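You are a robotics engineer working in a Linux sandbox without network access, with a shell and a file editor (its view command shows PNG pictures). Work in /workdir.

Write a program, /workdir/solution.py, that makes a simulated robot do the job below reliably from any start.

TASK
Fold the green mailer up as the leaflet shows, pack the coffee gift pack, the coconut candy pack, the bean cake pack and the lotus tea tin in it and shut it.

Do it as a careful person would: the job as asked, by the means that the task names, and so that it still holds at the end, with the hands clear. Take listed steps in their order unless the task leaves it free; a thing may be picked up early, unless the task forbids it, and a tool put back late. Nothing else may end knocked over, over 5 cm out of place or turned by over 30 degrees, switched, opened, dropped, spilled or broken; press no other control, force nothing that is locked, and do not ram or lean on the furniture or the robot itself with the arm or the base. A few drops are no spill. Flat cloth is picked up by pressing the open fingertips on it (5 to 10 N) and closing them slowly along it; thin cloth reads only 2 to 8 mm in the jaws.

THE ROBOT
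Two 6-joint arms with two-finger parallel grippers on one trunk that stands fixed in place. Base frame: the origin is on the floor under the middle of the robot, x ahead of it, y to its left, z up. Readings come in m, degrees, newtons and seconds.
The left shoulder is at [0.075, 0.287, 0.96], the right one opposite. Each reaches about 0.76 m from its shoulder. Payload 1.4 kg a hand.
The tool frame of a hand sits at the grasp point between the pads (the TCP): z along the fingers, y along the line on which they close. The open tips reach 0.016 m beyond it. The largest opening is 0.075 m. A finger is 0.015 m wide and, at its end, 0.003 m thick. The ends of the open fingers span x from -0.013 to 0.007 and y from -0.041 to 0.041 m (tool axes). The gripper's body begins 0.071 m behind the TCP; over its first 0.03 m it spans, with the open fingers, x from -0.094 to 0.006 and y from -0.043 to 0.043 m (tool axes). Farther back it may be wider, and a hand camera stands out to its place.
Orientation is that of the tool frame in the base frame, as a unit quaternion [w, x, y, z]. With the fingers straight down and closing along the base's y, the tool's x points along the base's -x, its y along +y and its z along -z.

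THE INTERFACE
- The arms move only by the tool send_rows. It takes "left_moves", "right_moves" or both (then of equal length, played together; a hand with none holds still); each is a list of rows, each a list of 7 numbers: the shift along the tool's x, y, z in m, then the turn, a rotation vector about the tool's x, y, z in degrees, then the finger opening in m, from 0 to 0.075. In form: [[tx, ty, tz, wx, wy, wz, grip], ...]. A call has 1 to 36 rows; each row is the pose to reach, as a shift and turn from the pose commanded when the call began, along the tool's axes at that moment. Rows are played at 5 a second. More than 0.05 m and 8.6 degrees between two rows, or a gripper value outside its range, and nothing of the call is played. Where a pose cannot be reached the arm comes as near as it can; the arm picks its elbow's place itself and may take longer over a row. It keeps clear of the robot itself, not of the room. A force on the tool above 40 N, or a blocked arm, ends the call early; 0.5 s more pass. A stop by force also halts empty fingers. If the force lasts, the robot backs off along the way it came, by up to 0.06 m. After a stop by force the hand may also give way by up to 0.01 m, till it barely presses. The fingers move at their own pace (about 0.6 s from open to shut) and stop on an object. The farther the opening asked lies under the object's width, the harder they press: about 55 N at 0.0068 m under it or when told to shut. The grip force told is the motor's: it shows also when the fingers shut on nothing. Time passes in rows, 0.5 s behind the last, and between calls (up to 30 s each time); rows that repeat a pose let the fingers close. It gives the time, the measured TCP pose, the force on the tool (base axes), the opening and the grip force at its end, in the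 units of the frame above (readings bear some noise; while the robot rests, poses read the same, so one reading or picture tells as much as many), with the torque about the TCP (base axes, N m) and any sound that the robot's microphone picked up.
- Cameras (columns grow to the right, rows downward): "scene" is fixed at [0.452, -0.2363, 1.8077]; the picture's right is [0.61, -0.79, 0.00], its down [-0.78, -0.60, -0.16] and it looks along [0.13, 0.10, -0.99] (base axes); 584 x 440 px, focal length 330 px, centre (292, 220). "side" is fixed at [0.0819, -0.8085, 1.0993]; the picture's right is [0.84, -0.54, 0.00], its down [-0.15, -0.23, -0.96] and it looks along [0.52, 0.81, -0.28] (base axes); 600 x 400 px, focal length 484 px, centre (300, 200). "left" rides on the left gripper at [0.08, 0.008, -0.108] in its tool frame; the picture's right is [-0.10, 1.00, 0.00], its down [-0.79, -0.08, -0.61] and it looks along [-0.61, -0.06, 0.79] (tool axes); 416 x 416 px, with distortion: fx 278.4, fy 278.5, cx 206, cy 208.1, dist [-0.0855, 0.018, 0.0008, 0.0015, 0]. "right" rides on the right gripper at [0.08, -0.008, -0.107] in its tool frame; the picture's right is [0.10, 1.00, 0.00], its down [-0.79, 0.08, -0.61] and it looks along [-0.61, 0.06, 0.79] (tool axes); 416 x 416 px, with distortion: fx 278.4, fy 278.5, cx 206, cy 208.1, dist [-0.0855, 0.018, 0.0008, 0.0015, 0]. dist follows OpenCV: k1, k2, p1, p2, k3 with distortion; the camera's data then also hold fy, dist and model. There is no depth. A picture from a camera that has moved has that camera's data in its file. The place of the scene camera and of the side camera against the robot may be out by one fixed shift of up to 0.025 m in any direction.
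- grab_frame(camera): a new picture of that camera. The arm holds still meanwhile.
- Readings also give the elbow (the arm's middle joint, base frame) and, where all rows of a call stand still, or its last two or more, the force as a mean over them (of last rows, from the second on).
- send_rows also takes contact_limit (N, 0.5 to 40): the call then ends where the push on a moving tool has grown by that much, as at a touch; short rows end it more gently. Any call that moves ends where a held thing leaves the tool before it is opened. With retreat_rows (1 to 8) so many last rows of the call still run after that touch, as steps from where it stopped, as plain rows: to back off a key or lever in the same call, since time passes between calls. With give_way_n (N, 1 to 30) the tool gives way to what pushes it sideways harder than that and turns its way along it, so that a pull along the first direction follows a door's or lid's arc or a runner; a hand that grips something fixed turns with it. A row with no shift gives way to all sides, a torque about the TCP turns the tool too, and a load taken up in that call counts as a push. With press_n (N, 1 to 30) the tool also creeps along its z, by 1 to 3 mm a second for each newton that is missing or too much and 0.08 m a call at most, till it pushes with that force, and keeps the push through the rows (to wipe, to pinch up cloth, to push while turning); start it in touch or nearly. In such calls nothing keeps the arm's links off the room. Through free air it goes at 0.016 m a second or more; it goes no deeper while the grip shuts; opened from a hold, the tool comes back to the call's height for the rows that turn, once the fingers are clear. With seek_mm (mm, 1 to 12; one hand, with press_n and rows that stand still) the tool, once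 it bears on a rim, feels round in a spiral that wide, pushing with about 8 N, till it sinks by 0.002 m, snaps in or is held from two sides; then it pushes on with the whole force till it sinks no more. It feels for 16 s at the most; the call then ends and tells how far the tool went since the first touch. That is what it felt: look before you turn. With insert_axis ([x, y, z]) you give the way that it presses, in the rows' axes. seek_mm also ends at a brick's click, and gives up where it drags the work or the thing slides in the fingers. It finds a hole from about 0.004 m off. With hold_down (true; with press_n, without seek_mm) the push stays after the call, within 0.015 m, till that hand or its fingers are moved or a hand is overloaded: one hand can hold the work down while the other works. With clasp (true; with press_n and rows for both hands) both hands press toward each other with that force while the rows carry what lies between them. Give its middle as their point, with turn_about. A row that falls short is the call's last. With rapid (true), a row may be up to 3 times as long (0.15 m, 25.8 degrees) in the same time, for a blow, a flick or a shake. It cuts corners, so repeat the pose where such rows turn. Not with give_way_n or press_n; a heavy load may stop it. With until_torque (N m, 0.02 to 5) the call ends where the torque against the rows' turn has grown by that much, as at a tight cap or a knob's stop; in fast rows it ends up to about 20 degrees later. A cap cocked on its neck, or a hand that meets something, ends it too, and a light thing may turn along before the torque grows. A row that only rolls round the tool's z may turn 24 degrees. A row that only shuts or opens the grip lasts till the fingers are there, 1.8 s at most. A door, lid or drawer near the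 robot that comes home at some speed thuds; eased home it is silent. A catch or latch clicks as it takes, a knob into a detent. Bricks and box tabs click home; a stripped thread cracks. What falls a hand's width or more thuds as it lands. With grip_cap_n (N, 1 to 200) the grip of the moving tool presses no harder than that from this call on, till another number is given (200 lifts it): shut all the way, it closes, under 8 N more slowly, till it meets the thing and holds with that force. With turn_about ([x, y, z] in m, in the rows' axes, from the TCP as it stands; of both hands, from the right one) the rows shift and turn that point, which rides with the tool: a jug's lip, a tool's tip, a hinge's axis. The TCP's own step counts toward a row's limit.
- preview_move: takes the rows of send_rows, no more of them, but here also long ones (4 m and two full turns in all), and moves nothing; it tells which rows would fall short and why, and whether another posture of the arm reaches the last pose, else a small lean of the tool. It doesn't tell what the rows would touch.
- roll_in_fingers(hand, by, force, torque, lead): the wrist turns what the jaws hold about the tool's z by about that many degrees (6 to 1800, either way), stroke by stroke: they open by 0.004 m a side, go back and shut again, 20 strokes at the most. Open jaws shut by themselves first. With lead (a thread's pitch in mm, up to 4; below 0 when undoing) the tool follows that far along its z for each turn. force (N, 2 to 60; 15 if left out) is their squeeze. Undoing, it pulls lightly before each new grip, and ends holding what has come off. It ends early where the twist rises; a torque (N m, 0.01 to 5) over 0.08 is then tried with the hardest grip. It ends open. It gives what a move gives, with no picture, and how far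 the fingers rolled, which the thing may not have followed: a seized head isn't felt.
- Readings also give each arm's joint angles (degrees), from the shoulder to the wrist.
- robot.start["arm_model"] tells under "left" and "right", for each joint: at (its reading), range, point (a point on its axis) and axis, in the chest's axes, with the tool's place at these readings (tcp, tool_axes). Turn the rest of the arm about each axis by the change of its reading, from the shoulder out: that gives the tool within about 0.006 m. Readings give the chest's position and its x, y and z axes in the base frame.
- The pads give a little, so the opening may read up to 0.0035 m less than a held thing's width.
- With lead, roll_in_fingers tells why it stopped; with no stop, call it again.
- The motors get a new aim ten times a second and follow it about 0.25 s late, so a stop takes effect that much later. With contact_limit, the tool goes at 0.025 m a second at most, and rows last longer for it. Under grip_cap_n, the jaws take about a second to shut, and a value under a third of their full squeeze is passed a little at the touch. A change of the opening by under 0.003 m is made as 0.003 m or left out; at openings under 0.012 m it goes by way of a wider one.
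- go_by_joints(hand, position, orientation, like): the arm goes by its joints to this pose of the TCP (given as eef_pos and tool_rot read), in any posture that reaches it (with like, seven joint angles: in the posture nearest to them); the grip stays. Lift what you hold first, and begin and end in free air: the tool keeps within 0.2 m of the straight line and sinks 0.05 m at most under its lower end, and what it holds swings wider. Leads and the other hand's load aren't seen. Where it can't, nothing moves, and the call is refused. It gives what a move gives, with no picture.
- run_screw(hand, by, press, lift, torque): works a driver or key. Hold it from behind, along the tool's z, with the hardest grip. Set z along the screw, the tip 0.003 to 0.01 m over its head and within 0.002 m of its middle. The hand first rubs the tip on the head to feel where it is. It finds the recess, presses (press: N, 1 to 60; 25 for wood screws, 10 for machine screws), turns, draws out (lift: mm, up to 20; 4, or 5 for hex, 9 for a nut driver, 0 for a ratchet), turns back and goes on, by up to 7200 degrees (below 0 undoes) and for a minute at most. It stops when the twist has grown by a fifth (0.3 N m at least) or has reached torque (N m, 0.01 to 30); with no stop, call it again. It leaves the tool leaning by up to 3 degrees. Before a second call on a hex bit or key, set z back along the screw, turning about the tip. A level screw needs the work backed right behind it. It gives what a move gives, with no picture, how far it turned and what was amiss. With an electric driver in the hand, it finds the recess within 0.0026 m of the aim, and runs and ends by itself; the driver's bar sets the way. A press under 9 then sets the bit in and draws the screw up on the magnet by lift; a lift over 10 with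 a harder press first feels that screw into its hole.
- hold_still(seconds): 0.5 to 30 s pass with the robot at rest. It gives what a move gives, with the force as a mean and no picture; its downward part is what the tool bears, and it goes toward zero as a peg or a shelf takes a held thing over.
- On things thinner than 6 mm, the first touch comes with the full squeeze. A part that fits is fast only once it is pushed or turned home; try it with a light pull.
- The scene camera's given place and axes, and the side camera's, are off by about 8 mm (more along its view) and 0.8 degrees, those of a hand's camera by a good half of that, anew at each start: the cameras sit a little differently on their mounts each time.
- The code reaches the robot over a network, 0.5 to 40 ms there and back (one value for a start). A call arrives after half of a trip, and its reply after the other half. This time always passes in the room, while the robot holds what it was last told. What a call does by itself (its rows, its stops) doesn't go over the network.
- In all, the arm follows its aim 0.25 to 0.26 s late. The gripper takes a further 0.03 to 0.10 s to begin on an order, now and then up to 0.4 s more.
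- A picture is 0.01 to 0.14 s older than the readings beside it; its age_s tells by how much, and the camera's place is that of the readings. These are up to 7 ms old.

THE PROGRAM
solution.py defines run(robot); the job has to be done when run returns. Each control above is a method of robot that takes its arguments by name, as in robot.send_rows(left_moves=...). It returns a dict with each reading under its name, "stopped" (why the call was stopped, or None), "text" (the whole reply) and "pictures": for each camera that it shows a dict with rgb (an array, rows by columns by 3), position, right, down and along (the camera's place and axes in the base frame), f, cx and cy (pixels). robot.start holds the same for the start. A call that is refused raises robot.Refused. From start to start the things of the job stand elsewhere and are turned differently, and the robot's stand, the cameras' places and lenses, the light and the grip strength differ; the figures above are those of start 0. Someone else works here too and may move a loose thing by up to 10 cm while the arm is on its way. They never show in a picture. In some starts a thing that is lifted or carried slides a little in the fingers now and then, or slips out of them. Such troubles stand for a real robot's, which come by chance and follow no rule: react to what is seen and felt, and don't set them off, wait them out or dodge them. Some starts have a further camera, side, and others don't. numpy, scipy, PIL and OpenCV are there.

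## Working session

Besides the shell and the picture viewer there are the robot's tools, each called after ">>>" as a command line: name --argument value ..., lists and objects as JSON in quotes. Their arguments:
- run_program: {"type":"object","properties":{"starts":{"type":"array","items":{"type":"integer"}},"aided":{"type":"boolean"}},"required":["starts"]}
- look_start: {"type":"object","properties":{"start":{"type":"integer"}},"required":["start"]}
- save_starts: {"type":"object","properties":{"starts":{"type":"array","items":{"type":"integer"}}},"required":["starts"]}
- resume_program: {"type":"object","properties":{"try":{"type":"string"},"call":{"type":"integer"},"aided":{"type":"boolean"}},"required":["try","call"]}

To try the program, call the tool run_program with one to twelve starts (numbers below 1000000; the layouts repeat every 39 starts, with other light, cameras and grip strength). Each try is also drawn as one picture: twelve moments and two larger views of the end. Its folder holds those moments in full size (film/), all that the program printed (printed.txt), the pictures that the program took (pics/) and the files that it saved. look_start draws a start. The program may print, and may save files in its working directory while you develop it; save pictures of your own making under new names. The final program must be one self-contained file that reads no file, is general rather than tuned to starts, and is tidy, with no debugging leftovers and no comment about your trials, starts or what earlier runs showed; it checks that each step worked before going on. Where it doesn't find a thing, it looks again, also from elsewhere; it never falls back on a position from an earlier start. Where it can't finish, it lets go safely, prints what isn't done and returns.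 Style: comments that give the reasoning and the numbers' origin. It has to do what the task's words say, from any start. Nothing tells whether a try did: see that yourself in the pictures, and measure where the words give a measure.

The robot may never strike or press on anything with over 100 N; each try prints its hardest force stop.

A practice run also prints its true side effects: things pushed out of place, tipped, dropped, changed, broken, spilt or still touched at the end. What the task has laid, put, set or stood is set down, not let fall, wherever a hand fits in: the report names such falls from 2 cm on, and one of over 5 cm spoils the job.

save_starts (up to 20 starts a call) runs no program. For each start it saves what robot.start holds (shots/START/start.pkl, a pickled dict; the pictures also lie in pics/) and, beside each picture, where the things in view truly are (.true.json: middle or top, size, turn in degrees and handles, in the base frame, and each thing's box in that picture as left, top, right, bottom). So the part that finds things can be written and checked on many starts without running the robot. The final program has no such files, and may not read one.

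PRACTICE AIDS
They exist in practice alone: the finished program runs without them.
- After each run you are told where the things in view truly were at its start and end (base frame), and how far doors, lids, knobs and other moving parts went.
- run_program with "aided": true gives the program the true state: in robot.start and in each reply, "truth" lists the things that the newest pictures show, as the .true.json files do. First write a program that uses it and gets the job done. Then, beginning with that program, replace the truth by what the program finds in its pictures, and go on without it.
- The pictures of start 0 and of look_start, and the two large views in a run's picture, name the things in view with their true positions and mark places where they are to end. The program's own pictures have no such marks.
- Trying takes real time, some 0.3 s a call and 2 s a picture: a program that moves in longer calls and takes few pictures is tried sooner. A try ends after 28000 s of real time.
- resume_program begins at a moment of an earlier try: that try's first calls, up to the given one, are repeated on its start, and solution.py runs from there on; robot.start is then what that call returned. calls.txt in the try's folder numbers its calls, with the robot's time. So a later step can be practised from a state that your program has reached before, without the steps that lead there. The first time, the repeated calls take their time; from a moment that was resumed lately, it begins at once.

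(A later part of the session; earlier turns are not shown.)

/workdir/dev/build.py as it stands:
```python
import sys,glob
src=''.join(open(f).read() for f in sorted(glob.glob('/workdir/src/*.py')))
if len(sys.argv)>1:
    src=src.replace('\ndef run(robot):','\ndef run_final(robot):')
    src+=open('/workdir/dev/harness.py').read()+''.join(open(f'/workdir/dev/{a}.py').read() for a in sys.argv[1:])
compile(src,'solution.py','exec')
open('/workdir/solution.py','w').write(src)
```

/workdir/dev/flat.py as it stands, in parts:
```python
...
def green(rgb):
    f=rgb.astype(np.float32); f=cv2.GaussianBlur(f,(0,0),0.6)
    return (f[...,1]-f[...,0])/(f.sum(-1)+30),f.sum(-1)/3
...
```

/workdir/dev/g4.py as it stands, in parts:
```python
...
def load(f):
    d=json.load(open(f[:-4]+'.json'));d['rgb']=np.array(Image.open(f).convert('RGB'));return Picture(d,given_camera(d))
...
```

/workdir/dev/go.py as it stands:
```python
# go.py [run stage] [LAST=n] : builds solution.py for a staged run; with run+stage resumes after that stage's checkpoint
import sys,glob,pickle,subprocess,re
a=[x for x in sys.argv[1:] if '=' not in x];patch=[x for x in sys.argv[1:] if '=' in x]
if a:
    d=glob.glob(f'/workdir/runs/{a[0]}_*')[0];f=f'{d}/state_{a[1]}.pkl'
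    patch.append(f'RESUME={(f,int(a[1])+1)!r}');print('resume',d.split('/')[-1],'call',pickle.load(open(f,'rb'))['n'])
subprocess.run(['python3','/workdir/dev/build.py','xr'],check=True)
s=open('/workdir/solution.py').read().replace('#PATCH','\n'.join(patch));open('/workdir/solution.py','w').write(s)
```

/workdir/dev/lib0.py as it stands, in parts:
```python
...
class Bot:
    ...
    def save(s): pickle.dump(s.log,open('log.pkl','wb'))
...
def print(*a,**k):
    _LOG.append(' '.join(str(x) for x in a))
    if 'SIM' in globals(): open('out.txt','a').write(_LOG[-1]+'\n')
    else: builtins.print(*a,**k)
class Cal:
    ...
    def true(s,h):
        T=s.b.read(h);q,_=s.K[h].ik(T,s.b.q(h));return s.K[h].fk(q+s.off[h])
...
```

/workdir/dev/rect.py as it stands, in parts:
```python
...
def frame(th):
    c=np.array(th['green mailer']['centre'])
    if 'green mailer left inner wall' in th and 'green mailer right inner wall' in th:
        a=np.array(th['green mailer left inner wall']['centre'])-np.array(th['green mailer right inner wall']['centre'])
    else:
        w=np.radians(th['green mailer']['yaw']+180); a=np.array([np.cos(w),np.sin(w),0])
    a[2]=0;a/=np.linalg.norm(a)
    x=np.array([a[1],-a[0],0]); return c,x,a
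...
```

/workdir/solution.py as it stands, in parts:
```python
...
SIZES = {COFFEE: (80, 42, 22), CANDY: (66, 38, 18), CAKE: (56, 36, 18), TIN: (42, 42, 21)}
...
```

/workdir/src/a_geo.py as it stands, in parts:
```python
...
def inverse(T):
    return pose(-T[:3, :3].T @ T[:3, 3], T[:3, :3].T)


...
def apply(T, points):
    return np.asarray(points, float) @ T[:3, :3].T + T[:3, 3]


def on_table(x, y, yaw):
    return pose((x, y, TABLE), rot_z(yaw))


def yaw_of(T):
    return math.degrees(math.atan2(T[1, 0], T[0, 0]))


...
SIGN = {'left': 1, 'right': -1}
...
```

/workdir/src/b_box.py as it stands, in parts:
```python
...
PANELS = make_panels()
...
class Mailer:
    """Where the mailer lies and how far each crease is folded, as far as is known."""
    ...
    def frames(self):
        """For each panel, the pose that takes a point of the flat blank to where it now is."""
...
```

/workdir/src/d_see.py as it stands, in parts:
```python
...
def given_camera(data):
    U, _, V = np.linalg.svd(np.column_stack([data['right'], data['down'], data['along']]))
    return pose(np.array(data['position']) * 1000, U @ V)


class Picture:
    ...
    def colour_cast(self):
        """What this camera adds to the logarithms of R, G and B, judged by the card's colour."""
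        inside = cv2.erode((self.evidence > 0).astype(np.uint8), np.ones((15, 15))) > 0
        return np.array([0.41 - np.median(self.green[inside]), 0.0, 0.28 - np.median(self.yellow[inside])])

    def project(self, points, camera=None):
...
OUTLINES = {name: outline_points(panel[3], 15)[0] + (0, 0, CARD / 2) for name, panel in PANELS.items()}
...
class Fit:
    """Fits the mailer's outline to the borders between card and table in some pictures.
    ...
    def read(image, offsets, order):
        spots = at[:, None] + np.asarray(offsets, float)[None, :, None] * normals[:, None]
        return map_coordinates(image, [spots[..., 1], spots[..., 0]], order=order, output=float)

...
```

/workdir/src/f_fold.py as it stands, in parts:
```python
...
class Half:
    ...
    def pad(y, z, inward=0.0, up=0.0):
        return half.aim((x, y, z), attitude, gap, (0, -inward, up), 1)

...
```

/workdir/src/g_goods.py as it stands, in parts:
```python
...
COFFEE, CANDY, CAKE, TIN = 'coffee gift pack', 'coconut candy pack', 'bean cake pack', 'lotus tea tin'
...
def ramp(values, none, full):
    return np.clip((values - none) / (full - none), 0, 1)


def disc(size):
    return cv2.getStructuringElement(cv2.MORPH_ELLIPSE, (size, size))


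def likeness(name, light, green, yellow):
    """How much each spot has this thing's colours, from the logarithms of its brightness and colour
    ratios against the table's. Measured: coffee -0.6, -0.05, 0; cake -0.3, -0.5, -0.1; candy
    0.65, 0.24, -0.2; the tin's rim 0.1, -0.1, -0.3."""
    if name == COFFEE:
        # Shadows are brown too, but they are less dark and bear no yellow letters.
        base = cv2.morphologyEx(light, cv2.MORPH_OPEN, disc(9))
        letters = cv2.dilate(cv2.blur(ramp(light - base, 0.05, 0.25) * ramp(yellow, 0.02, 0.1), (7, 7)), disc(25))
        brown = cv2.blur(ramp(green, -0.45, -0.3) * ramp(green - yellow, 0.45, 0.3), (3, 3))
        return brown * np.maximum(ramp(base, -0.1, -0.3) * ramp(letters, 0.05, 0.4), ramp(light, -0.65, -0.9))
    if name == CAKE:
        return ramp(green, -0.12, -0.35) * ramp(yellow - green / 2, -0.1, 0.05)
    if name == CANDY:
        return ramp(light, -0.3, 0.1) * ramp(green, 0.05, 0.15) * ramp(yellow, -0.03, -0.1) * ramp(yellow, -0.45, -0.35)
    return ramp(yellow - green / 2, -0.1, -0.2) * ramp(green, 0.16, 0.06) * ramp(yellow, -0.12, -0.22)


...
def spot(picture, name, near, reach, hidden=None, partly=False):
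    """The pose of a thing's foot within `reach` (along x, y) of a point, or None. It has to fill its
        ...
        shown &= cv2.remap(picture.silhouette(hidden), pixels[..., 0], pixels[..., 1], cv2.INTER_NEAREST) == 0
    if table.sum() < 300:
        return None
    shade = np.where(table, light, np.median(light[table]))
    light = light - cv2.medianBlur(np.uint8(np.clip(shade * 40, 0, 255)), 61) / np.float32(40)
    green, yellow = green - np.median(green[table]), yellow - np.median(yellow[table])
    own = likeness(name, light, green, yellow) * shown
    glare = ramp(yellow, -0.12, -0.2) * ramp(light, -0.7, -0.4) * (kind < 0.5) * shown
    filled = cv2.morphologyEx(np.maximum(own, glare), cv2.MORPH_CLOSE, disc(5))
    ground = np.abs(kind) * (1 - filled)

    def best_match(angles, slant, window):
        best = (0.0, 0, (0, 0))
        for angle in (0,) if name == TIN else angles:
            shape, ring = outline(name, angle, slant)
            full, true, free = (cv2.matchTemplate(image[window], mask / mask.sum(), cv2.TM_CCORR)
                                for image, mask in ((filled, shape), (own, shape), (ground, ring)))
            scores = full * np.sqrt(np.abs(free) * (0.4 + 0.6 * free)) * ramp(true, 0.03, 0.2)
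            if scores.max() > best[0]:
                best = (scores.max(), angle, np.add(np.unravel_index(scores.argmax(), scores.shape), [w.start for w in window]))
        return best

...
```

```bash
cd /workdir; cat > dev/f.sh <<'E'
#!/bin/bash
# f.sh RUN_startN [from-regex] [lines] : compact log without routine lines
for d in /workdir/runs/$1*; do echo "== $(basename $d)"
sed -E 's/ (rt|lt|ri|li|ro|lo|lw|rw|back|front|[lr][fb]e)=(8[0-9]|9[0-9])//g; s/\| est\(.*//; s/ t0\)/)/g' $d/out.txt | sed -n "/${2:-.}/,\$p" | grep -vE '^ +~|^ +\^|^checkpoint|press 1(38|43|47)|^Traceback|try: exp|step\(b\)|in run$|in experiment$' | head -${3:-40} | cut -c1-${4:-170}; done
E
chmod +x dev/f.sh; dev/f.sh 080_start2 "== close_sides" 45; dev/f.sh 080_start12 "== close_sides" 25;  grep -h "wing 40\|wing 90\|middle" runs/080_start0/out.txt | sed 's/.*box/box/'
```

```text
== 080_start2
269  428s == close_sides | | lw=-1 rw=12 box(408 5 0 y-1) 
   est {'front': 86, 'back': 97, 'lid': -5}
found coffee gift pack (array([594., 164.]), -14.999999999999998)
found coffee gift pack (array([594., 164.]), -14.999999999999998)
found coffee gift pack (array([594., 164.]), -14.999999999999998)
found coffee gift pack (array([574., 464.]), 18.0)
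found coffee gift pack (array([592., 166.]), -14.999999999999998)
found coffee gift pack (array([596., 166.]), -17.000000000000004)
found coffee gift pack (array([328., 364.]), -59.99999999999999)
seen coffee gift pack [328. 366.] -66.0 [-1.7  1. ]
341  524s grip 42.4 | | lw=-1 box(408 5 0 y-1) 
   !! 342 stopped stopped in row 6 (left hand): the held thing left the tool; the commanded pose is now the measured one
  File "solution.py", line 1466, in pack
    raise Failed(f'the {name} is not in the box')
<run_path>.Failed: the coffee gift pack is not in the box

end: calls 344 pics 118 clock 528.0 real 641
== 080_start12
222  348s == close_sides | | box(393 63 0 y1) 
   est {'front': 98, 'back': 93, 'lid': -7}
found coffee gift pack (array([452., 384.]), -92.0)
seen coffee gift pack [582. 502.] 59.00000000000001 [ 142.4 -102.6]
found coffee gift pack (array([452., 386.]), -92.0)
found coffee gift pack (array([452., 386.]), -90.0)
seen coffee gift pack [582. 516.] 58.00000000000001 [ 150.6 -105.5]
found coffee gift pack (array([452., 386.]), -92.0)
found coffee gift pack (array([452., 386.]), -92.0)
found coffee gift pack (array([452., 386.]), -92.0)
found coffee gift pack (array([452., 386.]), -90.0)
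seen coffee gift pack [582. 516.] 58.00000000000001 [ 150.6 -105.5]
  File "solution.py", line 1466, in pack
    raise Failed(f'the {name} is not in the box')
<run_path>.Failed: the coffee gift pack is not in the box

end: calls 277 pics 91 clock 410.8 real 519
box(380 -3 0 y0 t0) | est(372 -2 y0.4)
box(375 -2 0 y-1 t0) | est(372 -2 y0.4)
box(375 -2 0 y0 t0) | est(372 -2 y0.4)
box(378 -3 0 y1 t0) | est(372 -2 y0.4)
box(378 -3 0 y1 t0) | est(372 -2 y0.4)
box(398 -16 0 y-6 t0) | est(395 -15 y-5.9)
box(409 -18 0 y-5 t0) | est(407 -18 y-5.5)
box(421 -21 0 y-6 t0) | est(418 -21 y-5.9)
    bring_to_middle(body)
  File "solution.py", line 1492, in bring_to_middle
```

```bash
cd /workdir; for s in 0 2 12; do grep -hE "gauge|== |over \||back \||middle" runs/080_start$s/out.txt | sed -E 's/^ *[0-9]+ +[0-9]+s ([^|]*)\|.*box/\1 box/' | head -9; done; ls runs/080_start12/pics | grep -v json | tail -24 | tr '\n' ' '; ls runs/080_start2/pics | grep -v json | tail -46 | tr '\n' ' '
```

```text
gauge [-1.5 -0.8] -0.1
== lay_out  box(384 -69 0 y2 t0) | est(384 -68 y1.2)
over  box(386 -69 0 y2 t0) | est(385 -69 y1.7)
back  box(385 -72 0 y2 t0) | est(385 -71 y1.5)
== raise_walls  box(395 -66 0 y1 t0) | est(394 -66 y0.4)
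== fold_ears  box(394 -66 0 y0 t0) | est(394 -64 y0.0)
right over  box(396 -63 0 y0 t0) | est(394 -64 y0.0)
left over  box(396 -74 1 y-1 t0) | est(394 -64 y0.0)
== close_sides  box(393 -66 0 y0 t0) | est(389 -66 y-0.4)
gauge [ 4.9 -2.7] -0.5
== lay_out  box(401 11 1 y-2 t0) | est(401 11 y-1.8)
over  box(404 13 0 y-3 t0) | est(403 13 y-2.5)
back  box(404 17 0 y-3 t0) | est(404 17 y-2.7)
== raise_walls  box(403 6 0 y-1 t0) | est(407 7 y-0.9)
== fold_ears  box(407 6 0 y-1 t0) | est(408 7 y-0.9)
left over  box(410 1 0 y-2 t0) | est(408 7 y-0.9)
right over  box(411 11 1 y1 t0) | est(408 7 y-0.9)
== close_sides  box(408 5 0 y-1 t0) | est(416 6 y-1.1)
== lay_out  box(391 70 0 y1 t0) | est(391 70 y0.4)
over  box(394 69 0 y1 t0) | est(393 70 y0.2)
back  box(396 73 0 y1 t0) | est(398 74 y0.1)
== raise_walls  box(393 65 0 y1 t0) | est(393 65 y-0.2)
== fold_ears  box(395 64 0 y1 t0) | est(395 64 y-0.3)
left over  box(398 61 0 y0 t0) | est(395 64 y-0.3)
right over  box(397 70 1 y2 t0) | est(395 64 y-0.3)
== close_sides  box(393 63 0 y1 t0) | est(386 65 y-0.4)
245_scene.png 246_scene.png 248_left.png 250_left.png 254_scene.png 255_scene.png 257_left.png 261_scene.png 262_scene.png 264_left.png 266_left.png 270_scene.png 271_scene.png 273_left.png 277_scene.png 278_scene.png 280_left.png 284_scene.png 285_scene.png 287_left.png 291_scene.png 292_scene.png 294_left.png 296_left.png 241_scene.png 243_scene.png 247_scene.png 251_scene.png 254_scene.png 257_scene.png 265_scene.png 267_scene.png 271_scene.png 273_scene.png 277_scene.png 281_scene.png 284_scene.png 289_scene.png 290_scene.png 291_left.png 292_right.png 294_scene.png 295_scene.png 297_left.png 300_left.png 304_scene.png 305_scene.png 307_left.png 310_left.png 314_scene.png 315_scene.png 317_left.png 320_left.png 324_scene.png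 325_scene.png 327_left.png 330_left.png 334_scene.png 335_scene.png 337_left.png 340_left.png 344_scene.png 345_scene.png 347_left.png 350_left.png 354_scene.png 355_scene.png 357_left.png 360_left.png 364_scene.png 
```

```bash
cd /workdir; cat dev/ld.py; cat runs/080_start2/pics/290_scene.json | head -c 700; echo; cat > dev/v1.py <<'E'
exec(open('/workdir/dev/ld.py').read())
import pickle,json,glob
from PIL import Image
def loadpic(f):
    d=json.load(open(f[:-4]+'.json'));d['rgb']=np.array(Image.open(f).convert('RGB'));return d
def scene(run,stage,name):
    S=pickle.load(open(f'/workdir/runs/{run}/state_{stage}.pkl','rb'));d=loadpic(f'/workdir/runs/{run}/pics/{name}_scene.png')
    return S,Picture(d,given_camera(d)@S['rest']['scene_mount'],S['rest']['casts']['scene'],(0.5,0.02))
def overlay(p,ms,z=6,half=45,c=None):
    c=p.project(ms[0].place[:3,3]+(0,0,60)) if c is None else c;x0,y0=(c-half).astype(int)
    im=cv2.resize(np.pad(p.rgb,((200,200),(200,200),(0,0)))[y0+200:y0+200+2*half,x0+200:x0+200+2*half],None,fx=z,fy=z,interpolation=cv2.INTER_CUBIC).copy()
    im=np.uint8(255*(im/255.)**.7)
    for m,col in zip(ms,((255,255,0),(255,0,0))):
        s=np.zeros(im.shape[:2],np.uint8)
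        for n,fr in m.frames().items():
            cv2.fillPoly(s,[np.int32((p.project(apply(fr,OUTLINES[n]))-(x0,y0)+.5)*z-.5)],1)
        im[cv2.morphologyEx(s,cv2.MORPH_GRADIENT,np.ones((2,2)))>0]=col
    return im
BOX={n:89.5 for n in PANELS if n not in('floor','lid','tuck') and 'wing' not in n}
for s in SIGN: BOX.update({s+' top':81,s+' inner':98.5})
if __name__=='__main__':
  out=[]
  for run,name,true,f in(('080_start2','290',(408,5,-1),{'right wing':12,'lid':.6}),('080_start12','245',(393,63,1),{'right wing':10})):
    S,p=scene(run,4,name);T=Mailer(inverse(S['gauge'])@on_table(*true),{**BOX,**f})
    fit=Fit([p],T,place=(6,2),folds={'lid':4});print((fit.mailer.place-T.place)[:2,3],fit.mailer.folds['lid'],fit.matched,fit.denied)
    out.append(overlay(p,[T,fit.mailer],z=7,half=52))
  Image.fromarray(np.hstack(out)).save('/workdir/v/m.png')
E
python3 dev/v1.py
```

```text
import glob,pickle,sys,os
exec(''.join(open(f).read() for f in sorted(glob.glob('/workdir/src/*.py'))))
np.set_printoptions(precision=2,suppress=True,linewidth=170)
{"position": [0.1307, -0.2542, 2.1269], "right": [0.5955, -0.8034, 0.0], "down": [-0.7536, -0.5586, -0.3465], "along": [0.2784, 0.2063, -0.938], "f": 532.5, "cx": 292.0, "cy": 220.0, "age_s": 0.03}
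[3.57 0.4 ] 2.7915214597416833 290 10
[-6.34  1.97] -1.2109231741814233 243 16
```

View /workdir/v/m.png

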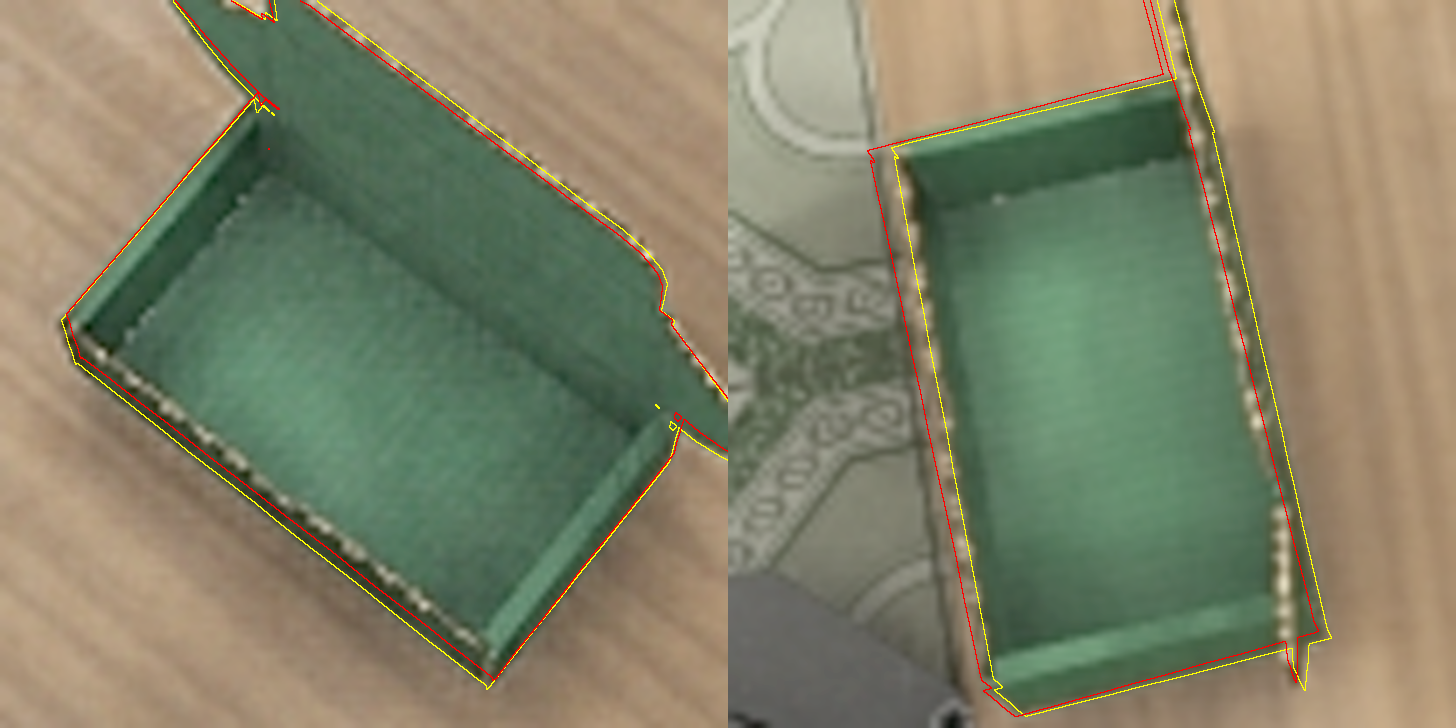

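```bash
cd /workdir
python3 - <<'E'
from PIL import Image
W=Image.new('RGB',(584+416*2,880))
for f,p in (('080_start2/pics/295_scene',(0,0)),('080_start2/pics/297_left',(584,0)),('080_start2/pics/360_left',(1000,0)),('080_start12/pics/255_scene',(0,440)),('080_start12/pics/257_left',(584,440)),('080_start12/pics/264_left',(1000,440))):
    W.paste(Image.open(f'/workdir/runs/{f}.png'),p)
W.save('/workdir/v/m.png')
E
cat dev/g3.py dev/g4.py | cut -c1-220; ls shots | wc -l
```

```text
exec(open('/workdir/dev/ld.py').read())
import json,time
from PIL import Image,ImageDraw
L=pickle.load(open('/workdir/dev/layouts.pkl','rb'))
R={n:[] for n in SIZES};bad=[]
t0=time.time()
for s in range(39):
    st=pickle.load(open(f'/workdir/shots/{s}/start.pkl','rb'));d=st['pictures']['scene'];p=Picture(d,given_camera(d))
    p=Picture(d,given_camera(d),p.colour_cast())
    for n in SIZES:
        p.score=0;T=spot(p,n,(430,-30),(250,560));t=np.array(L[s][n])
        e=np.hypot(*(T[:2,3]-t[:2])) if T is not None else -1
        R[n].append((p.score,e,(yaw_of(T)-t[2]+90)%180-90 if T is not None else 0))
        if e<0 or e>45:
            cx,cy=p.project([*(t[:2] if e<0 else T[:2,3]),735]).round().astype(int);im=Image.fromarray(d['rgb']).crop((cx-25,cy-25,cx+25,cy+25)).resize((100,100));ImageDraw.Draw(im).text((1,1),'%d %s %.2f%s'%(s,n[:4],p.s
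for n,a in R.items():
    a=np.array(a);ok=(a[:,1]>=0)&(a[:,1]<45);print(n,ok.sum(),'false',(a[:,1]>=45).sum(),'score',np.sort(a[ok,0])[[0,1,2,ok.sum()//2]],'ang',np.percentile(a[ok,2],(0,50,100)),'miss',np.sort(a[~ok,0]))
W=Image.new('RGB',(1200,100*(len(bad)//12+1)))
for i,im in enumerate(bad): W.paste(im,(i%12*100,i//12*100))
W.save('/workdir/v/m.png');print((time.time()-t0)/39)
# spot on saved pictures of a run: g4.py glob
exec(open('/workdir/dev/ld.py').read())
import json
from PIL import Image,ImageDraw
def load(f):
    d=json.load(open(f[:-4]+'.json'));d['rgb']=np.array(Image.open(f).convert('RGB'));return Picture(d,given_camera(d))
if __name__=='__main__':
  ims=[]
  for f in [g for a in sys.argv[1:] for g in sorted(glob.glob(a))]:
    p=load(f);im=Image.fromarray(p.rgb);D=ImageDraw.Draw(im)
    for n in SIZES:
        p.score=0;T=spot(p,n,(430,-30),(250,560));print(f[-14:],n[:6],'%.2f'%p.score,None if T is None else (T[:2,3],round(yaw_of(T))),end='; ')
        if T is not None:
            l,w,h=SIZES[n]
            for z in (0,h): D.polygon([tuple(q) for q in p.project(apply(T,[(l/2,w/2,z),(-l/2,w/2,z),(-l/2,-w/2,z),(l/2,-w/2,z)]))],outline=(0,255,255))
            D.text(tuple(p.project(T[:3,3])),n[:4],fill=(255,255,0))
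    ims.append(im);print()
  W=Image.new('RGB',(416*min(3,len(ims)),416*((len(ims)+2)//3)))
  for i,im in enumerate(ims): W.paste(im,(i%3*416,i//3*416))
  W.save('/workdir/v/m.png')
39
```

View /workdir/v/m.png

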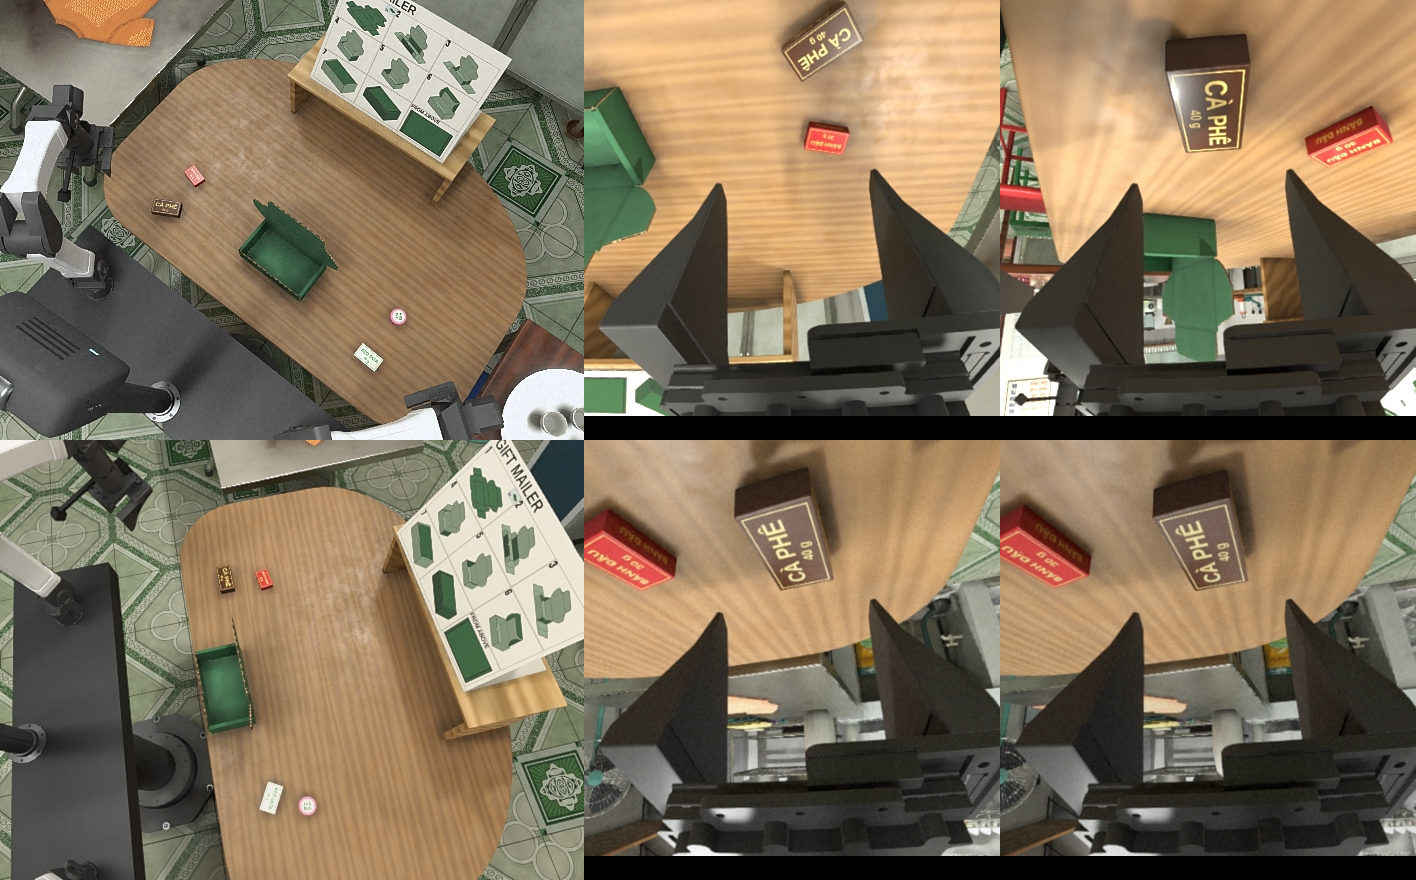

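```bash
cd /workdir; cat > dev/v2.py <<'E'
exec(open('/workdir/dev/ld.py').read())
import json
from PIL import Image
src=open('/workdir/src/g_goods.py').read().replace("    def best_match(","    picture.maps=(light,green,yellow,own,filled,ground,shown)\n    def best_match(");exec(src)
def load(run,name):
    f=f'/workdir/runs/{run}/pics/{name}';S=pickle.load(open(f'/workdir/runs/{run}/state_4.pkl','rb'))
    d=json.load(open(f+'.json'));d['rgb']=np.array(Image.open(f+'.png').convert('RGB'));c=name.split('_')[1]
    return S,Picture(d,given_camera(d)@(S['rest']['scene_mount'] if c=='scene' else np.eye(4)),S['rest']['casts'][c])
rows=[]
for run,name,near in (('080_start2','295_scene',(330,365)),('080_start2','297_left',(330,365)),('080_start12','257_left',(446,392))):
    S,p=load(run,name);T=spot(p,COFFEE,near,(40,40));print(p.score,S['rest']['casts'],None if T is None else T[:2,3])
    l,g,y,own,filled,ground,shown=p.maps
    rows.append(np.hstack([np.clip(m,0,1) for m in (l/2+.6,g+.5,y+.5,own,filled,ground)]))
Image.fromarray(np.uint8(np.vstack(rows)*255)).resize((121*12,121*6),0).save('/workdir/v/m.png')
E
python3 dev/v2.py
```

```text
0.3514827 {'scene': array([-0.01,  0.  ,  0.  ]), 'left': array([ 0.01,  0.  , -0.02]), 'right': array([ 0.1 ,  0.  , -0.07])} None
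0.6786801 {'scene': array([-0.01,  0.  ,  0.  ]), 'left': array([ 0.01,  0.  , -0.02]), 'right': array([ 0.1 ,  0.  , -0.07])} [340. 359.]
0.47139418 {'scene': array([ 0.01,  0.  , -0.02]), 'left': array([0.  , 0.  , 0.01]), 'right': array([-0.02,  0.  ,  0.03])} None
```

View /workdir/v/m.png

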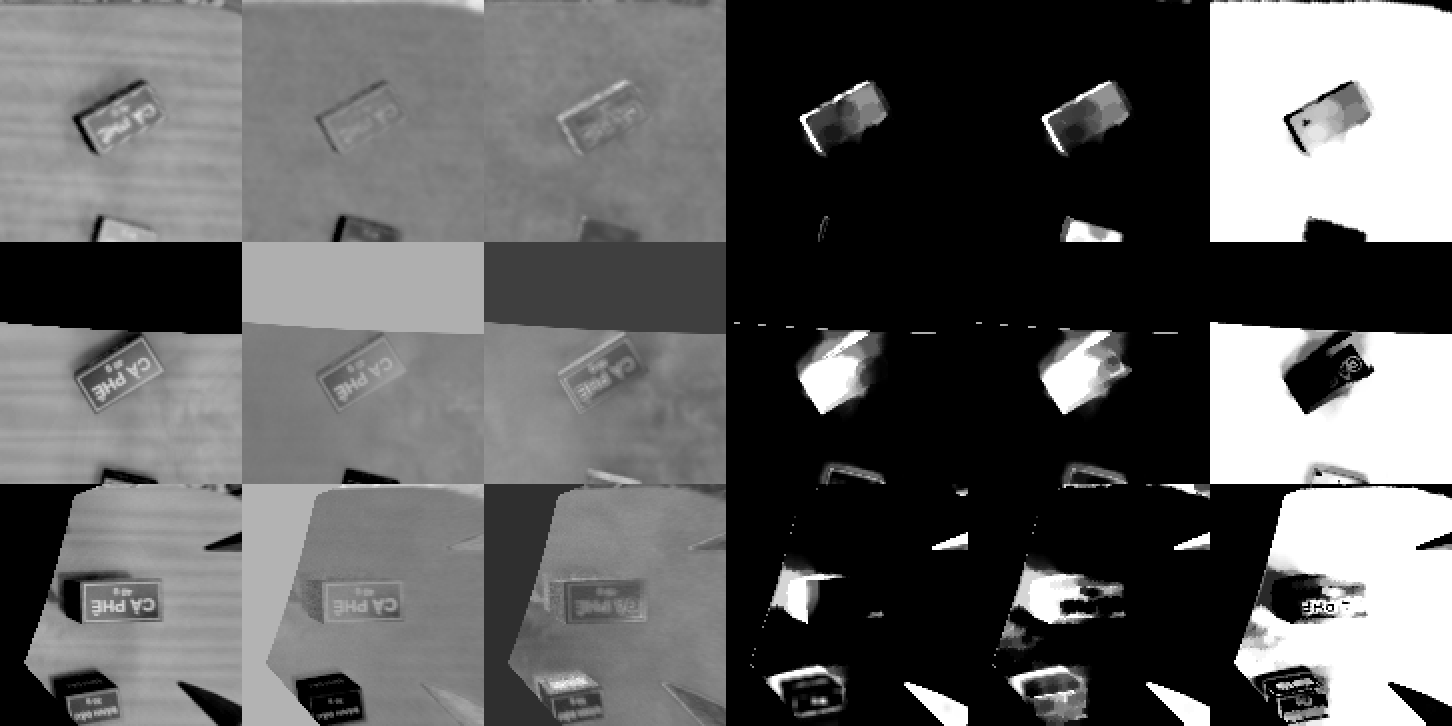

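>>> save_starts --starts '[39,40,41,42,43,44,45,46,47,48,49,50,51,52,53,54,55,56,57,58]'

```text
shots/39: start.pkl, pics/000_scene.true.json, pics/000_right.true.json, pics/000_left.true.json, pics/000_side.true.json
shots/40: start.pkl, pics/000_scene.true.json, pics/000_right.true.json, pics/000_left.true.json, pics/000_side.true.json
shots/41: start.pkl, pics/000_scene.true.json, pics/000_right.true.json, pics/000_left.true.json, pics/000_side.true.json
shots/42: start.pkl, pics/000_scene.true.json, pics/000_right.true.json, pics/000_left.true.json, pics/000_side.true.json
shots/43: start.pkl, pics/000_scene.true.json, pics/000_right.true.json, pics/000_left.true.json, pics/000_side.true.json
shots/44: start.pkl, pics/000_scene.true.json, pics/000_right.true.json, pics/000_left.true.json, pics/000_side.true.json
shots/45: start.pkl, pics/000_scene.true.json, pics/000_right.true.json, pics/000_left.true.json, pics/000_side.true.json
shots/46: start.pkl, pics/000_scene.true.json, pics/000_right.true.json, pics/000_left.true.json, pics/000_side.true.json
shots/47: start.pkl, pics/000_scene.true.json, pics/000_right.true.json, pics/000_left.true.json, pics/000_side.true.json
shots/48: start.pkl, pics/000_scene.true.json, pics/000_right.true.json, pics/000_left.true.json, pics/000_side.true.json
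shots/49: start.pkl, pics/000_scene.true.json, pics/000_right.true.json, pics/000_left.true.json, pics/000_side.true.json
shots/50: start.pkl, pics/000_scene.true.json, pics/000_right.true.json, pics/000_left.true.json, pics/000_side.true.json
shots/51: start.pkl, pics/000_scene.true.json, pics/000_right.true.json, pics/000_left.true.json, pics/000_side.true.json
shots/52: start.pkl, pics/000_scene.true.json, pics/000_right.true.json, pics/000_left.true.json, pics/000_side.true.json
shots/53: start.pkl, pics/000_scene.true.json, pics/000_right.true.json, pics/000_left.true.json, pics/000_side.true.json
shots/54: start.pkl, pics/000_scene.true.json, pics/000_right.true.json, pics/000_left.true.json, pics/000_side.true.json
shots/55: start.pkl, pics/000_scene.true.json, pics/000_right.true.json, pics/000_left.true.json, pics/000_side.true.json
shots/56: start.pkl, pics/000_scene.true.json, pics/000_right.true.json, pics/000_left.true.json, pics/000_side.true.json
shots/57: start.pkl, pics/000_scene.true.json, pics/000_right.true.json, pics/000_left.true.json, pics/000_side.true.json
shots/58: start.pkl, pics/000_scene.true.json, pics/000_right.true.json, pics/000_left.true.json, pics/000_side.true.json
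```

```bash
cd /workdir; cat > dev/g5.py <<'E'
# finder test on scene shots and on hand pictures of runs (truth = where things lay at the start)
exec(open('/workdir/dev/ld.py').read())
import json,time
from PIL import Image,ImageDraw
L=pickle.load(open('/workdir/dev/layouts.pkl','rb'))
names=[n for n in SIZES if n[:4] in (sys.argv[1] if len(sys.argv)>1 else 'coff coco bean lotu')]
def truth(s):
    f=f'/workdir/shots/{s}/pics/000_scene.true.json'
    if not os.path.exists(f): return {n:np.array(L[s%39][n]) for n in SIZES}
    T=json.load(open(f));T=T if isinstance(T,list) else T.get('things',T)
    return {n:np.array(L[s%39][n]) for n in SIZES}
cases=[]
for s in sorted(int(os.path.basename(d)) for d in glob.glob('/workdir/shots/*')):
    d=pickle.load(open(f'/workdir/shots/{s}/start.pkl','rb'))['pictures']['scene'];p=Picture(d,given_camera(d))
    p=Picture(d,given_camera(d),p.colour_cast());cases+=[('scene',f'{s}',p,n,truth(s)[n],(430,-30),(250,560)) for n in names]
for r in sorted(glob.glob('/workdir/runs/0[89]*_start*')+glob.glob('/workdir/runs/077*')):
    s=int(r.split('start')[-1]);st=glob.glob(r+'/state_*.pkl')
    if not st: continue
    casts=pickle.load(open(st[0],'rb'))['rest']['casts'];count={}
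    for f in sorted(glob.glob(r+'/pics/*_left.json')+glob.glob(r+'/pics/*_right.json')):
        d=json.load(open(f));cam=given_camera(d)
        for n in names:
            t=truth(s)[n];l=apply(inverse(cam),[*t[:2],735])
            if l[2]>60 and np.linalg.norm(l)<360 and abs(l[0]/l[2])<.45 and -.55<l[1]/l[2]<-.1 and count.get(n,0)<3 and int(os.path.basename(f)[:3])>60:
                count[n]=count.get(n,0)+1;d['rgb']=np.array(Image.open(f[:-5]+'.png').convert('RGB'))
                cases.append(('hand',r[-12:-6].strip('/s')+' %d '%s+os.path.basename(f)[:3],Picture(d,cam,casts[f.split('_')[-1][:-5]]),n,t,t[:2],(130,130)))
R={};bad=[]
for kind,tag,p,n,t,near,reach in cases:
    p.score=0;T=spot(p,n,near,reach);e=np.hypot(*(T[:2,3]-t[:2])) if T is not None else -1
    R.setdefault((kind,n),[]).append((p.score,e,(yaw_of(T)-t[2]+90)%180-90 if T is not None else 0))
    if e<0 or e>45:
        cx,cy=p.project([*(t[:2] if e<0 else T[:2,3]),735]).round().astype(int);h=25 if kind=='scene' else 90
        im=Image.fromarray(p.rgb).crop((cx-h,cy-h,cx+h,cy+h)).resize((120,120));ImageDraw.Draw(im).text((1,1),'%s\n%s %.2f%s'%(tag,n[:4],p.score,' F' if e>0 else ''),fill=(0,255,255));bad.append(im)
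for k,a in R.items():
    a=np.array(a);ok=(a[:,1]>=0)&(a[:,1]<45)
    print(k,ok.sum(),'of',len(a),'false',(a[:,1]>=45).sum(),'score',np.sort(a[ok,0])[[0,min(1,ok.sum()-1),ok.sum()//2]],'ang',np.percentile(a[ok,2],(0,50,100)),'miss',np.sort(a[~ok,0]))
W=Image.new('RGB',(1200,120*(len(bad)//10+1)))
for i,im in enumerate(bad): W.paste(im,(i%10*120,i//10*120))
W.save('/workdir/v/m.png')
E
sleep 1; python3 - <<'E'
import json,pickle
L=pickle.load(open('/workdir/dev/layouts.pkl','rb'))
import glob
for s in (39,41):
  for f in glob.glob(f'/workdir/shots/{s}/pics/*scene.true.json'):
    T=json.load(open(f));T=T if isinstance(T,list) else list(T.values())[0]
    print(s,[(t['name'][:6],t['centre'],t['yaw']) for t in T if 'coff' in t['name'] or t['name']=='green mailer'],L[s%39]['coffee gift pack'])
E
python3 dev/g5.py
```

```text
('scene', 'coffee gift pack') 33 of 59 false 1 score [0.52 0.52 0.78] ang [-87.   1.  59.] miss [0.15 0.17 0.24 0.25 0.26 0.26 0.26 0.27 0.28 0.3  0.32 0.33 0.34 0.37 0.38 0.39 0.4  0.41 0.42 0.43 0.44 0.44 0.45 0.45 0.45 0.6 ]
('scene', 'coconut candy pack') 54 of 59 false 1 score [0.65 0.74 0.97] ang [-3.  0.  4.] miss [0.47 0.57 0.57 0.58 0.77]
('scene', 'bean cake pack') 31 of 59 false 1 score [0.65 0.68 0.92] ang [-6.  0.  3.] miss [0.   0.   0.   0.   0.   0.   0.   0.   0.01 0.04 0.11 0.12 0.12 0.13 0.14 0.17 0.17 0.22 0.22 0.24 0.3  0.31 0.43 0.48 0.51 0.55 0.58 0.93]
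('scene', 'lotus tea tin') 56 of 59 false 0 score [0.68 0.68 0.95] ang [-32.  -1.  38.] miss [0.01 0.31 0.56]
('hand', 'coffee gift pack') 3 of 6 false 3 score [0.77 0.78 0.78] ang [-3. -2.  3.] miss [0.6  0.61 0.61]
('hand', 'coconut candy pack') 2 of 2 false 0 score [0.91 0.95 0.95] ang [-3.  0.  3.] miss []
('hand', 'bean cake pack') 2 of 2 false 0 score [0.96 0.97 0.97] ang [-4.   0.5  5. ] miss []
('hand', 'lotus tea tin') 2 of 2 false 0 score [0.85 0.89 0.89] ang [-12.  -10.5  -9. ] miss []Traceback (most recent call last):
  File "<stdin>", line 7, in <module>
TypeError: 'float' object is not iterable
```

View /workdir/v/m.png

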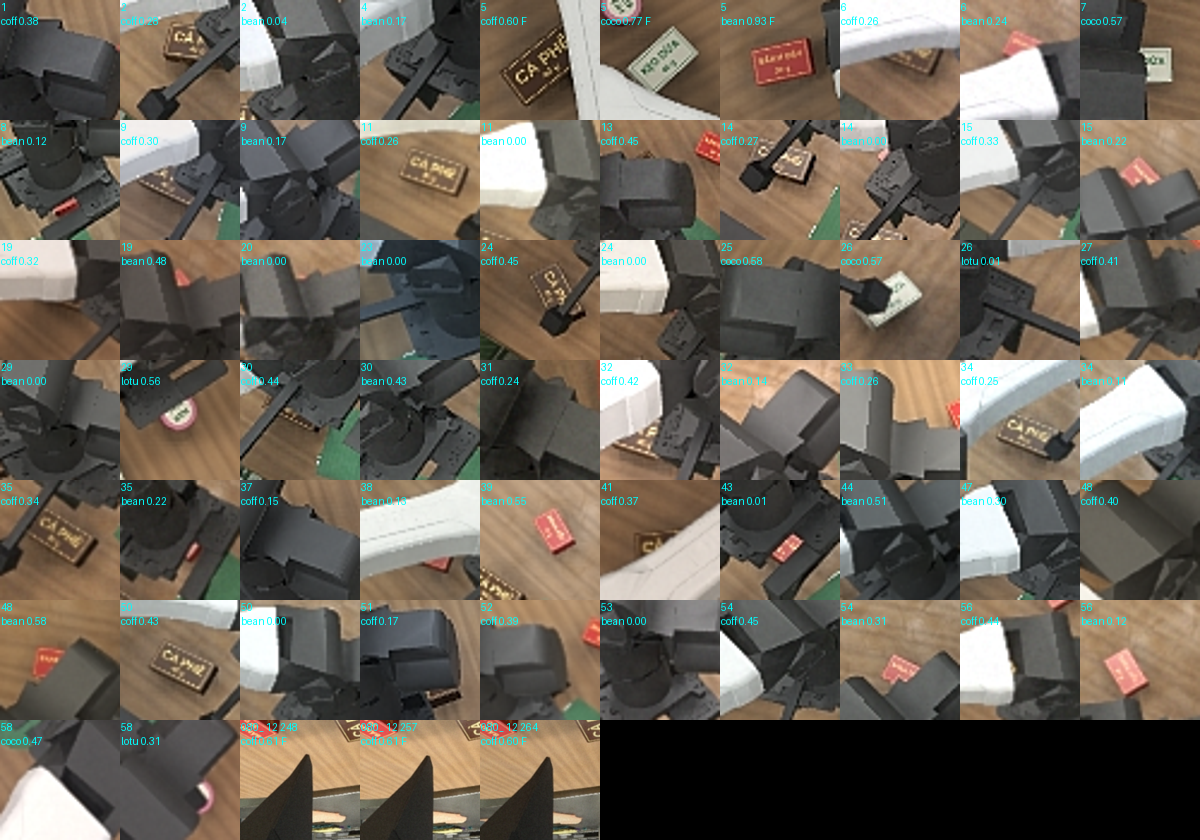

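```bash
cd /workdir; head -c 900 shots/41/pics/000_scene.true.json | tr -d ' \n'; echo; python3 -c "
import pickle;print(pickle.load(open('dev/layouts.pkl','rb'))[2])"; ls -d runs/02* | tr '\n' ' '
```

```text
{"time_s":0.0,"things":[{"name":"greenmailer","centre":[0.332,0.023,0.721],"size":[0.206,0.113,0.003],"yaw":-111.0,"tilt":0,"foot_top_z":[0.72,0.723],"box":[230,259,308,346]},{"name":"coffeegiftpack","centre":[0.334,0.364,0.731],"size":[0.08,0.042,0.022],"yaw":-62.0,"tilt":0,"foot_top_z":[0.72,0.742],"box":[139,243,160,257]},{"name":"greenmailerinside","top":[0.336,0.022,0.723],"size":[0.162,0.086],"yaw":-111.0},{"name":"coconutcandypack","centre":[0.34,-0.325,0.729],"size":[0.066,0.038,0.018],"yaw":-93.0,"tilt":0,"foot_top_z":[0.72,0.738],"box":[386,339,416,364]},{"name":"beancakepack","centre":[0.458,0.366,0.729],"size":[0.056,0.036,0.018],"yaw":-106.0,"tilt":0,"foot_top_z":[0.72,0.738],"box":[162,198,187,222]},{"name":"lotusteatin","centre":[0.472,-0.328,0.73],"size":
{'green mailer': (332.0, 23.0, -111.0), 'coffee gift pack': (334.0, 364.0, -62.0), 'coconut candy pack': (340.0, -325.0, -93.0), 'bean cake pack': (458.0, 366.0, -106.0), 'lotus tea tin': (472.0, -328.0, 32.0)}
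runs/020_start6 runs/021_start6 runs/022_start1 runs/022_start12 runs/022_start17 runs/022_start23 runs/022_start30 runs/022_start35 runs/022_start4 runs/022_start7 runs/023_start12 runs/023_start17 runs/023_start23 runs/024_start12 runs/025_start12 runs/025_start17 runs/025_start23 runs/026_start12 runs/027_start12 runs/028_start12 runs/029_start17 
```

```bash
cd /workdir; python3 - <<'E'
s=open('src/g_goods.py').read()
a=s.index("    if name == COFFEE:\n        # Shadows");b=s.index("    if name == CANDY:")
s=s[:a]+'''    if name == COFFEE:
        # It has the colour of shaded table, and with sheen on it that of lit table. But it bears
        # yellow letters in a yellow frame.
        letters = ramp(cv2.morphologyEx(light, cv2.MORPH_TOPHAT, disc(9)), 0.1, 0.22)
        letters *= ramp(cv2.morphologyEx(yellow, cv2.MORPH_TOPHAT, disc(9)), 0.02, 0.05)
        brown = ramp(np.abs(cv2.blur(green, (7, 7)) - 0.02), 0.25, 0.15)
        return cv2.morphologyEx(letters, cv2.MORPH_CLOSE, disc(13)) * brown
    if name == CAKE:
        return ramp(green, -0.06, -0.18) * ramp(yellow - green / 2, -0.16, -0.04)
'''+s[b:]
s=s.replace('''    filled = cv2.morphologyEx(np.maximum(own, glare), cv2.MORPH_CLOSE, disc(5))''','''    dark = ramp(light, -0.5, -0.8) * (kind < 0.5) * shown * (name == COFFEE)
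    filled = cv2.morphologyEx(np.max([own, glare, dark], 0), cv2.MORPH_CLOSE, disc(5))''')
s=s.replace("* ramp(true, 0.03, 0.2)","* ramp(true, 0.03, 0.5 if name == COFFEE else 0.2)")
open('src/g_goods.py','w').write(s)
s=open('dev/g5.py').read()
s=s.replace("R={};bad=[]","""def hidden(p,n,t):
    T=on_table(*t[:2],0);g=np.array([(x,y,15) for x in range(-24,25,6) for y in range(-24,25,6)]);u=p.project(apply(T,g)).round().astype(int)
    u=np.clip(u,0,np.array(p.green.shape[::-1])-1);return ((np.abs(p.green[u[:,1],u[:,0]])<.07)&((p.logs[u[:,1],u[:,0],1]<4.6)|(n in(COFFEE,CAKE)))&(np.abs(p.yellow[u[:,1],u[:,0]])<.1)).mean()>.15
cases=[c for c in cases if c[0]=='hand' or not hidden(c[2],c[3],c[4])]
R={};bad=[]""").replace('e>45','e>60').replace('<45','<60').replace('>=45','>=60')
open('dev/g5.py','w').write(s)
E
python3 dev/g5.py; python3 dev/v2.py | cut -c1-12
```

```text
('scene', 'coffee gift pack') 10 of 29 false 0 score [0.59 0.66 0.68] ang [-10.  -3.   7.] miss [0.03 0.09 0.12 0.13 0.14 0.16 0.18 0.19 0.21 0.24 0.24 0.25 0.25 0.27 0.27 0.29 0.36 0.36 0.43]
('scene', 'coconut candy pack') 54 of 55 false 0 score [0.74 0.77 0.97] ang [-3.  0.  4.] miss [0.57]
('scene', 'bean cake pack') 33 of 34 false 0 score [0.7  0.74 0.99] ang [-6.  0.  3.] miss [0.54]
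('scene', 'lotus tea tin') 55 of 56 false 0 score [0.68 0.76 0.95] ang [-32.   0.  38.] miss [0.56]
('hand', 'coffee gift pack') 6 of 6 false 0 score [0.51 0.7  0.72] ang [-4.  -2.5  4. ] miss []
('hand', 'coconut candy pack') 2 of 2 false 0 score [0.91 0.95 0.95] ang [-3.  0.  3.] miss []
('hand', 'bean cake pack') 2 of 2 false 0 score [0.97 0.98 0.98] ang [-4.   0.5  5. ] miss []
('hand', 'lotus tea tin') 2 of 2 false 0 score [0.85 0.89 0.89] ang [-12.  -10.5  -9. ] miss []
0.17731477 {
0.7486853 {'
0.7107811 {'
```

View /workdir/v/m.png

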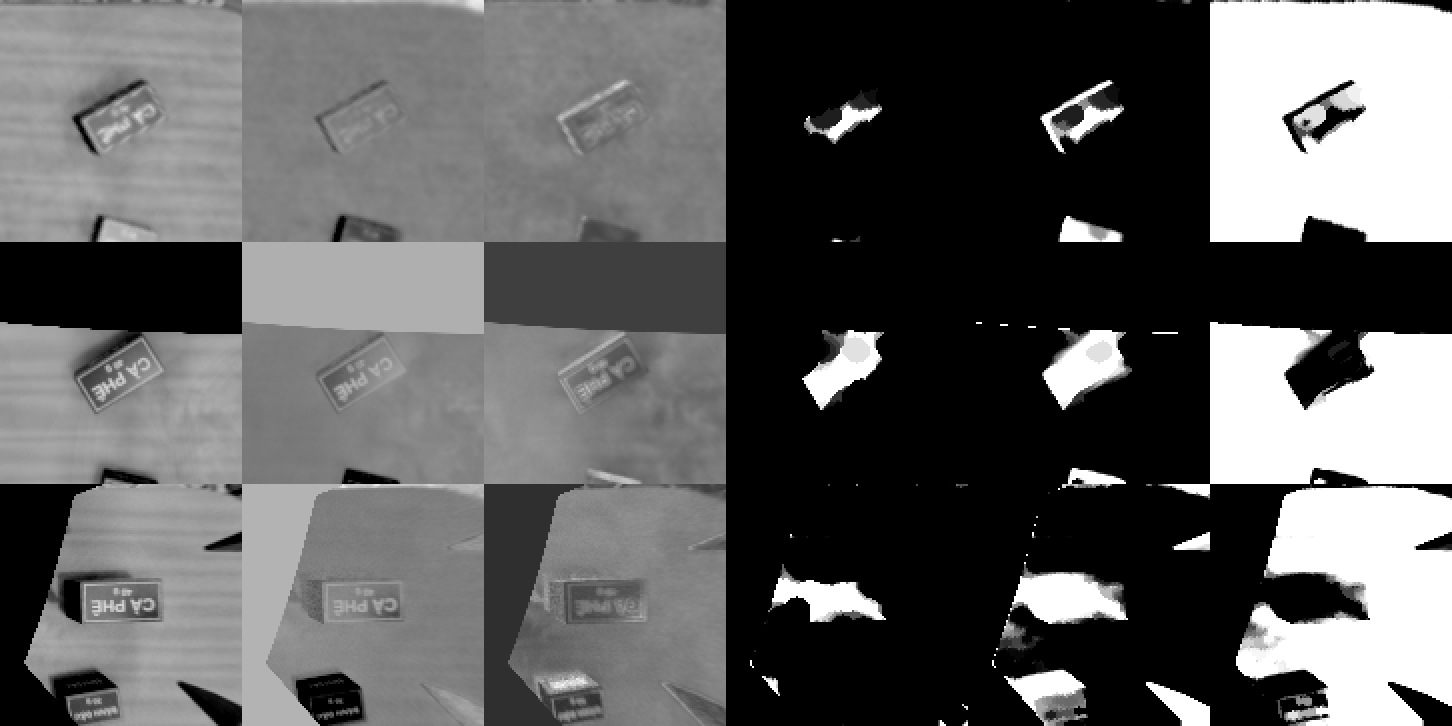

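```bash
cd /workdir; cat > dev/v3.py <<'E'
exec(open('/workdir/dev/v2.py').read().split('rows=[]')[0])
def label(k=1.):
    im=np.zeros((240,400),np.uint8)
    cv2.rectangle(im,(50,46),(350,194),1,5)
    cv2.putText(im,'CA PHE',(72,125),cv2.FONT_HERSHEY_SIMPLEX,2.25,1,10)
    cv2.putText(im,'40 g',(160,168),cv2.FONT_HERSHEY_SIMPLEX,1.15,1,5)
    return im
out=[]
for run,name,c in (('080_start2','360_left',(328,366,-66)),('080_start12','257_left',(446,392,-90))):
    S,p=load(run,name)
    if run=='080_start2': c=(331,363,-61)
    u,v=np.meshgrid(np.arange(400)/4-50,30-np.arange(240)/4)
    px=p.project(apply(on_table(*c),np.stack([u,v,0*u+22],-1))).astype(np.float32)
    out.append(cv2.remap(p.rgb,px[...,0],px[...,1],cv2.INTER_CUBIC))
out.append(np.dstack([label()*255]*3))
Image.fromarray(np.hstack(out)).save('/workdir/v/m.png')
E
python3 dev/v3.py
```

```text
(no output)
```

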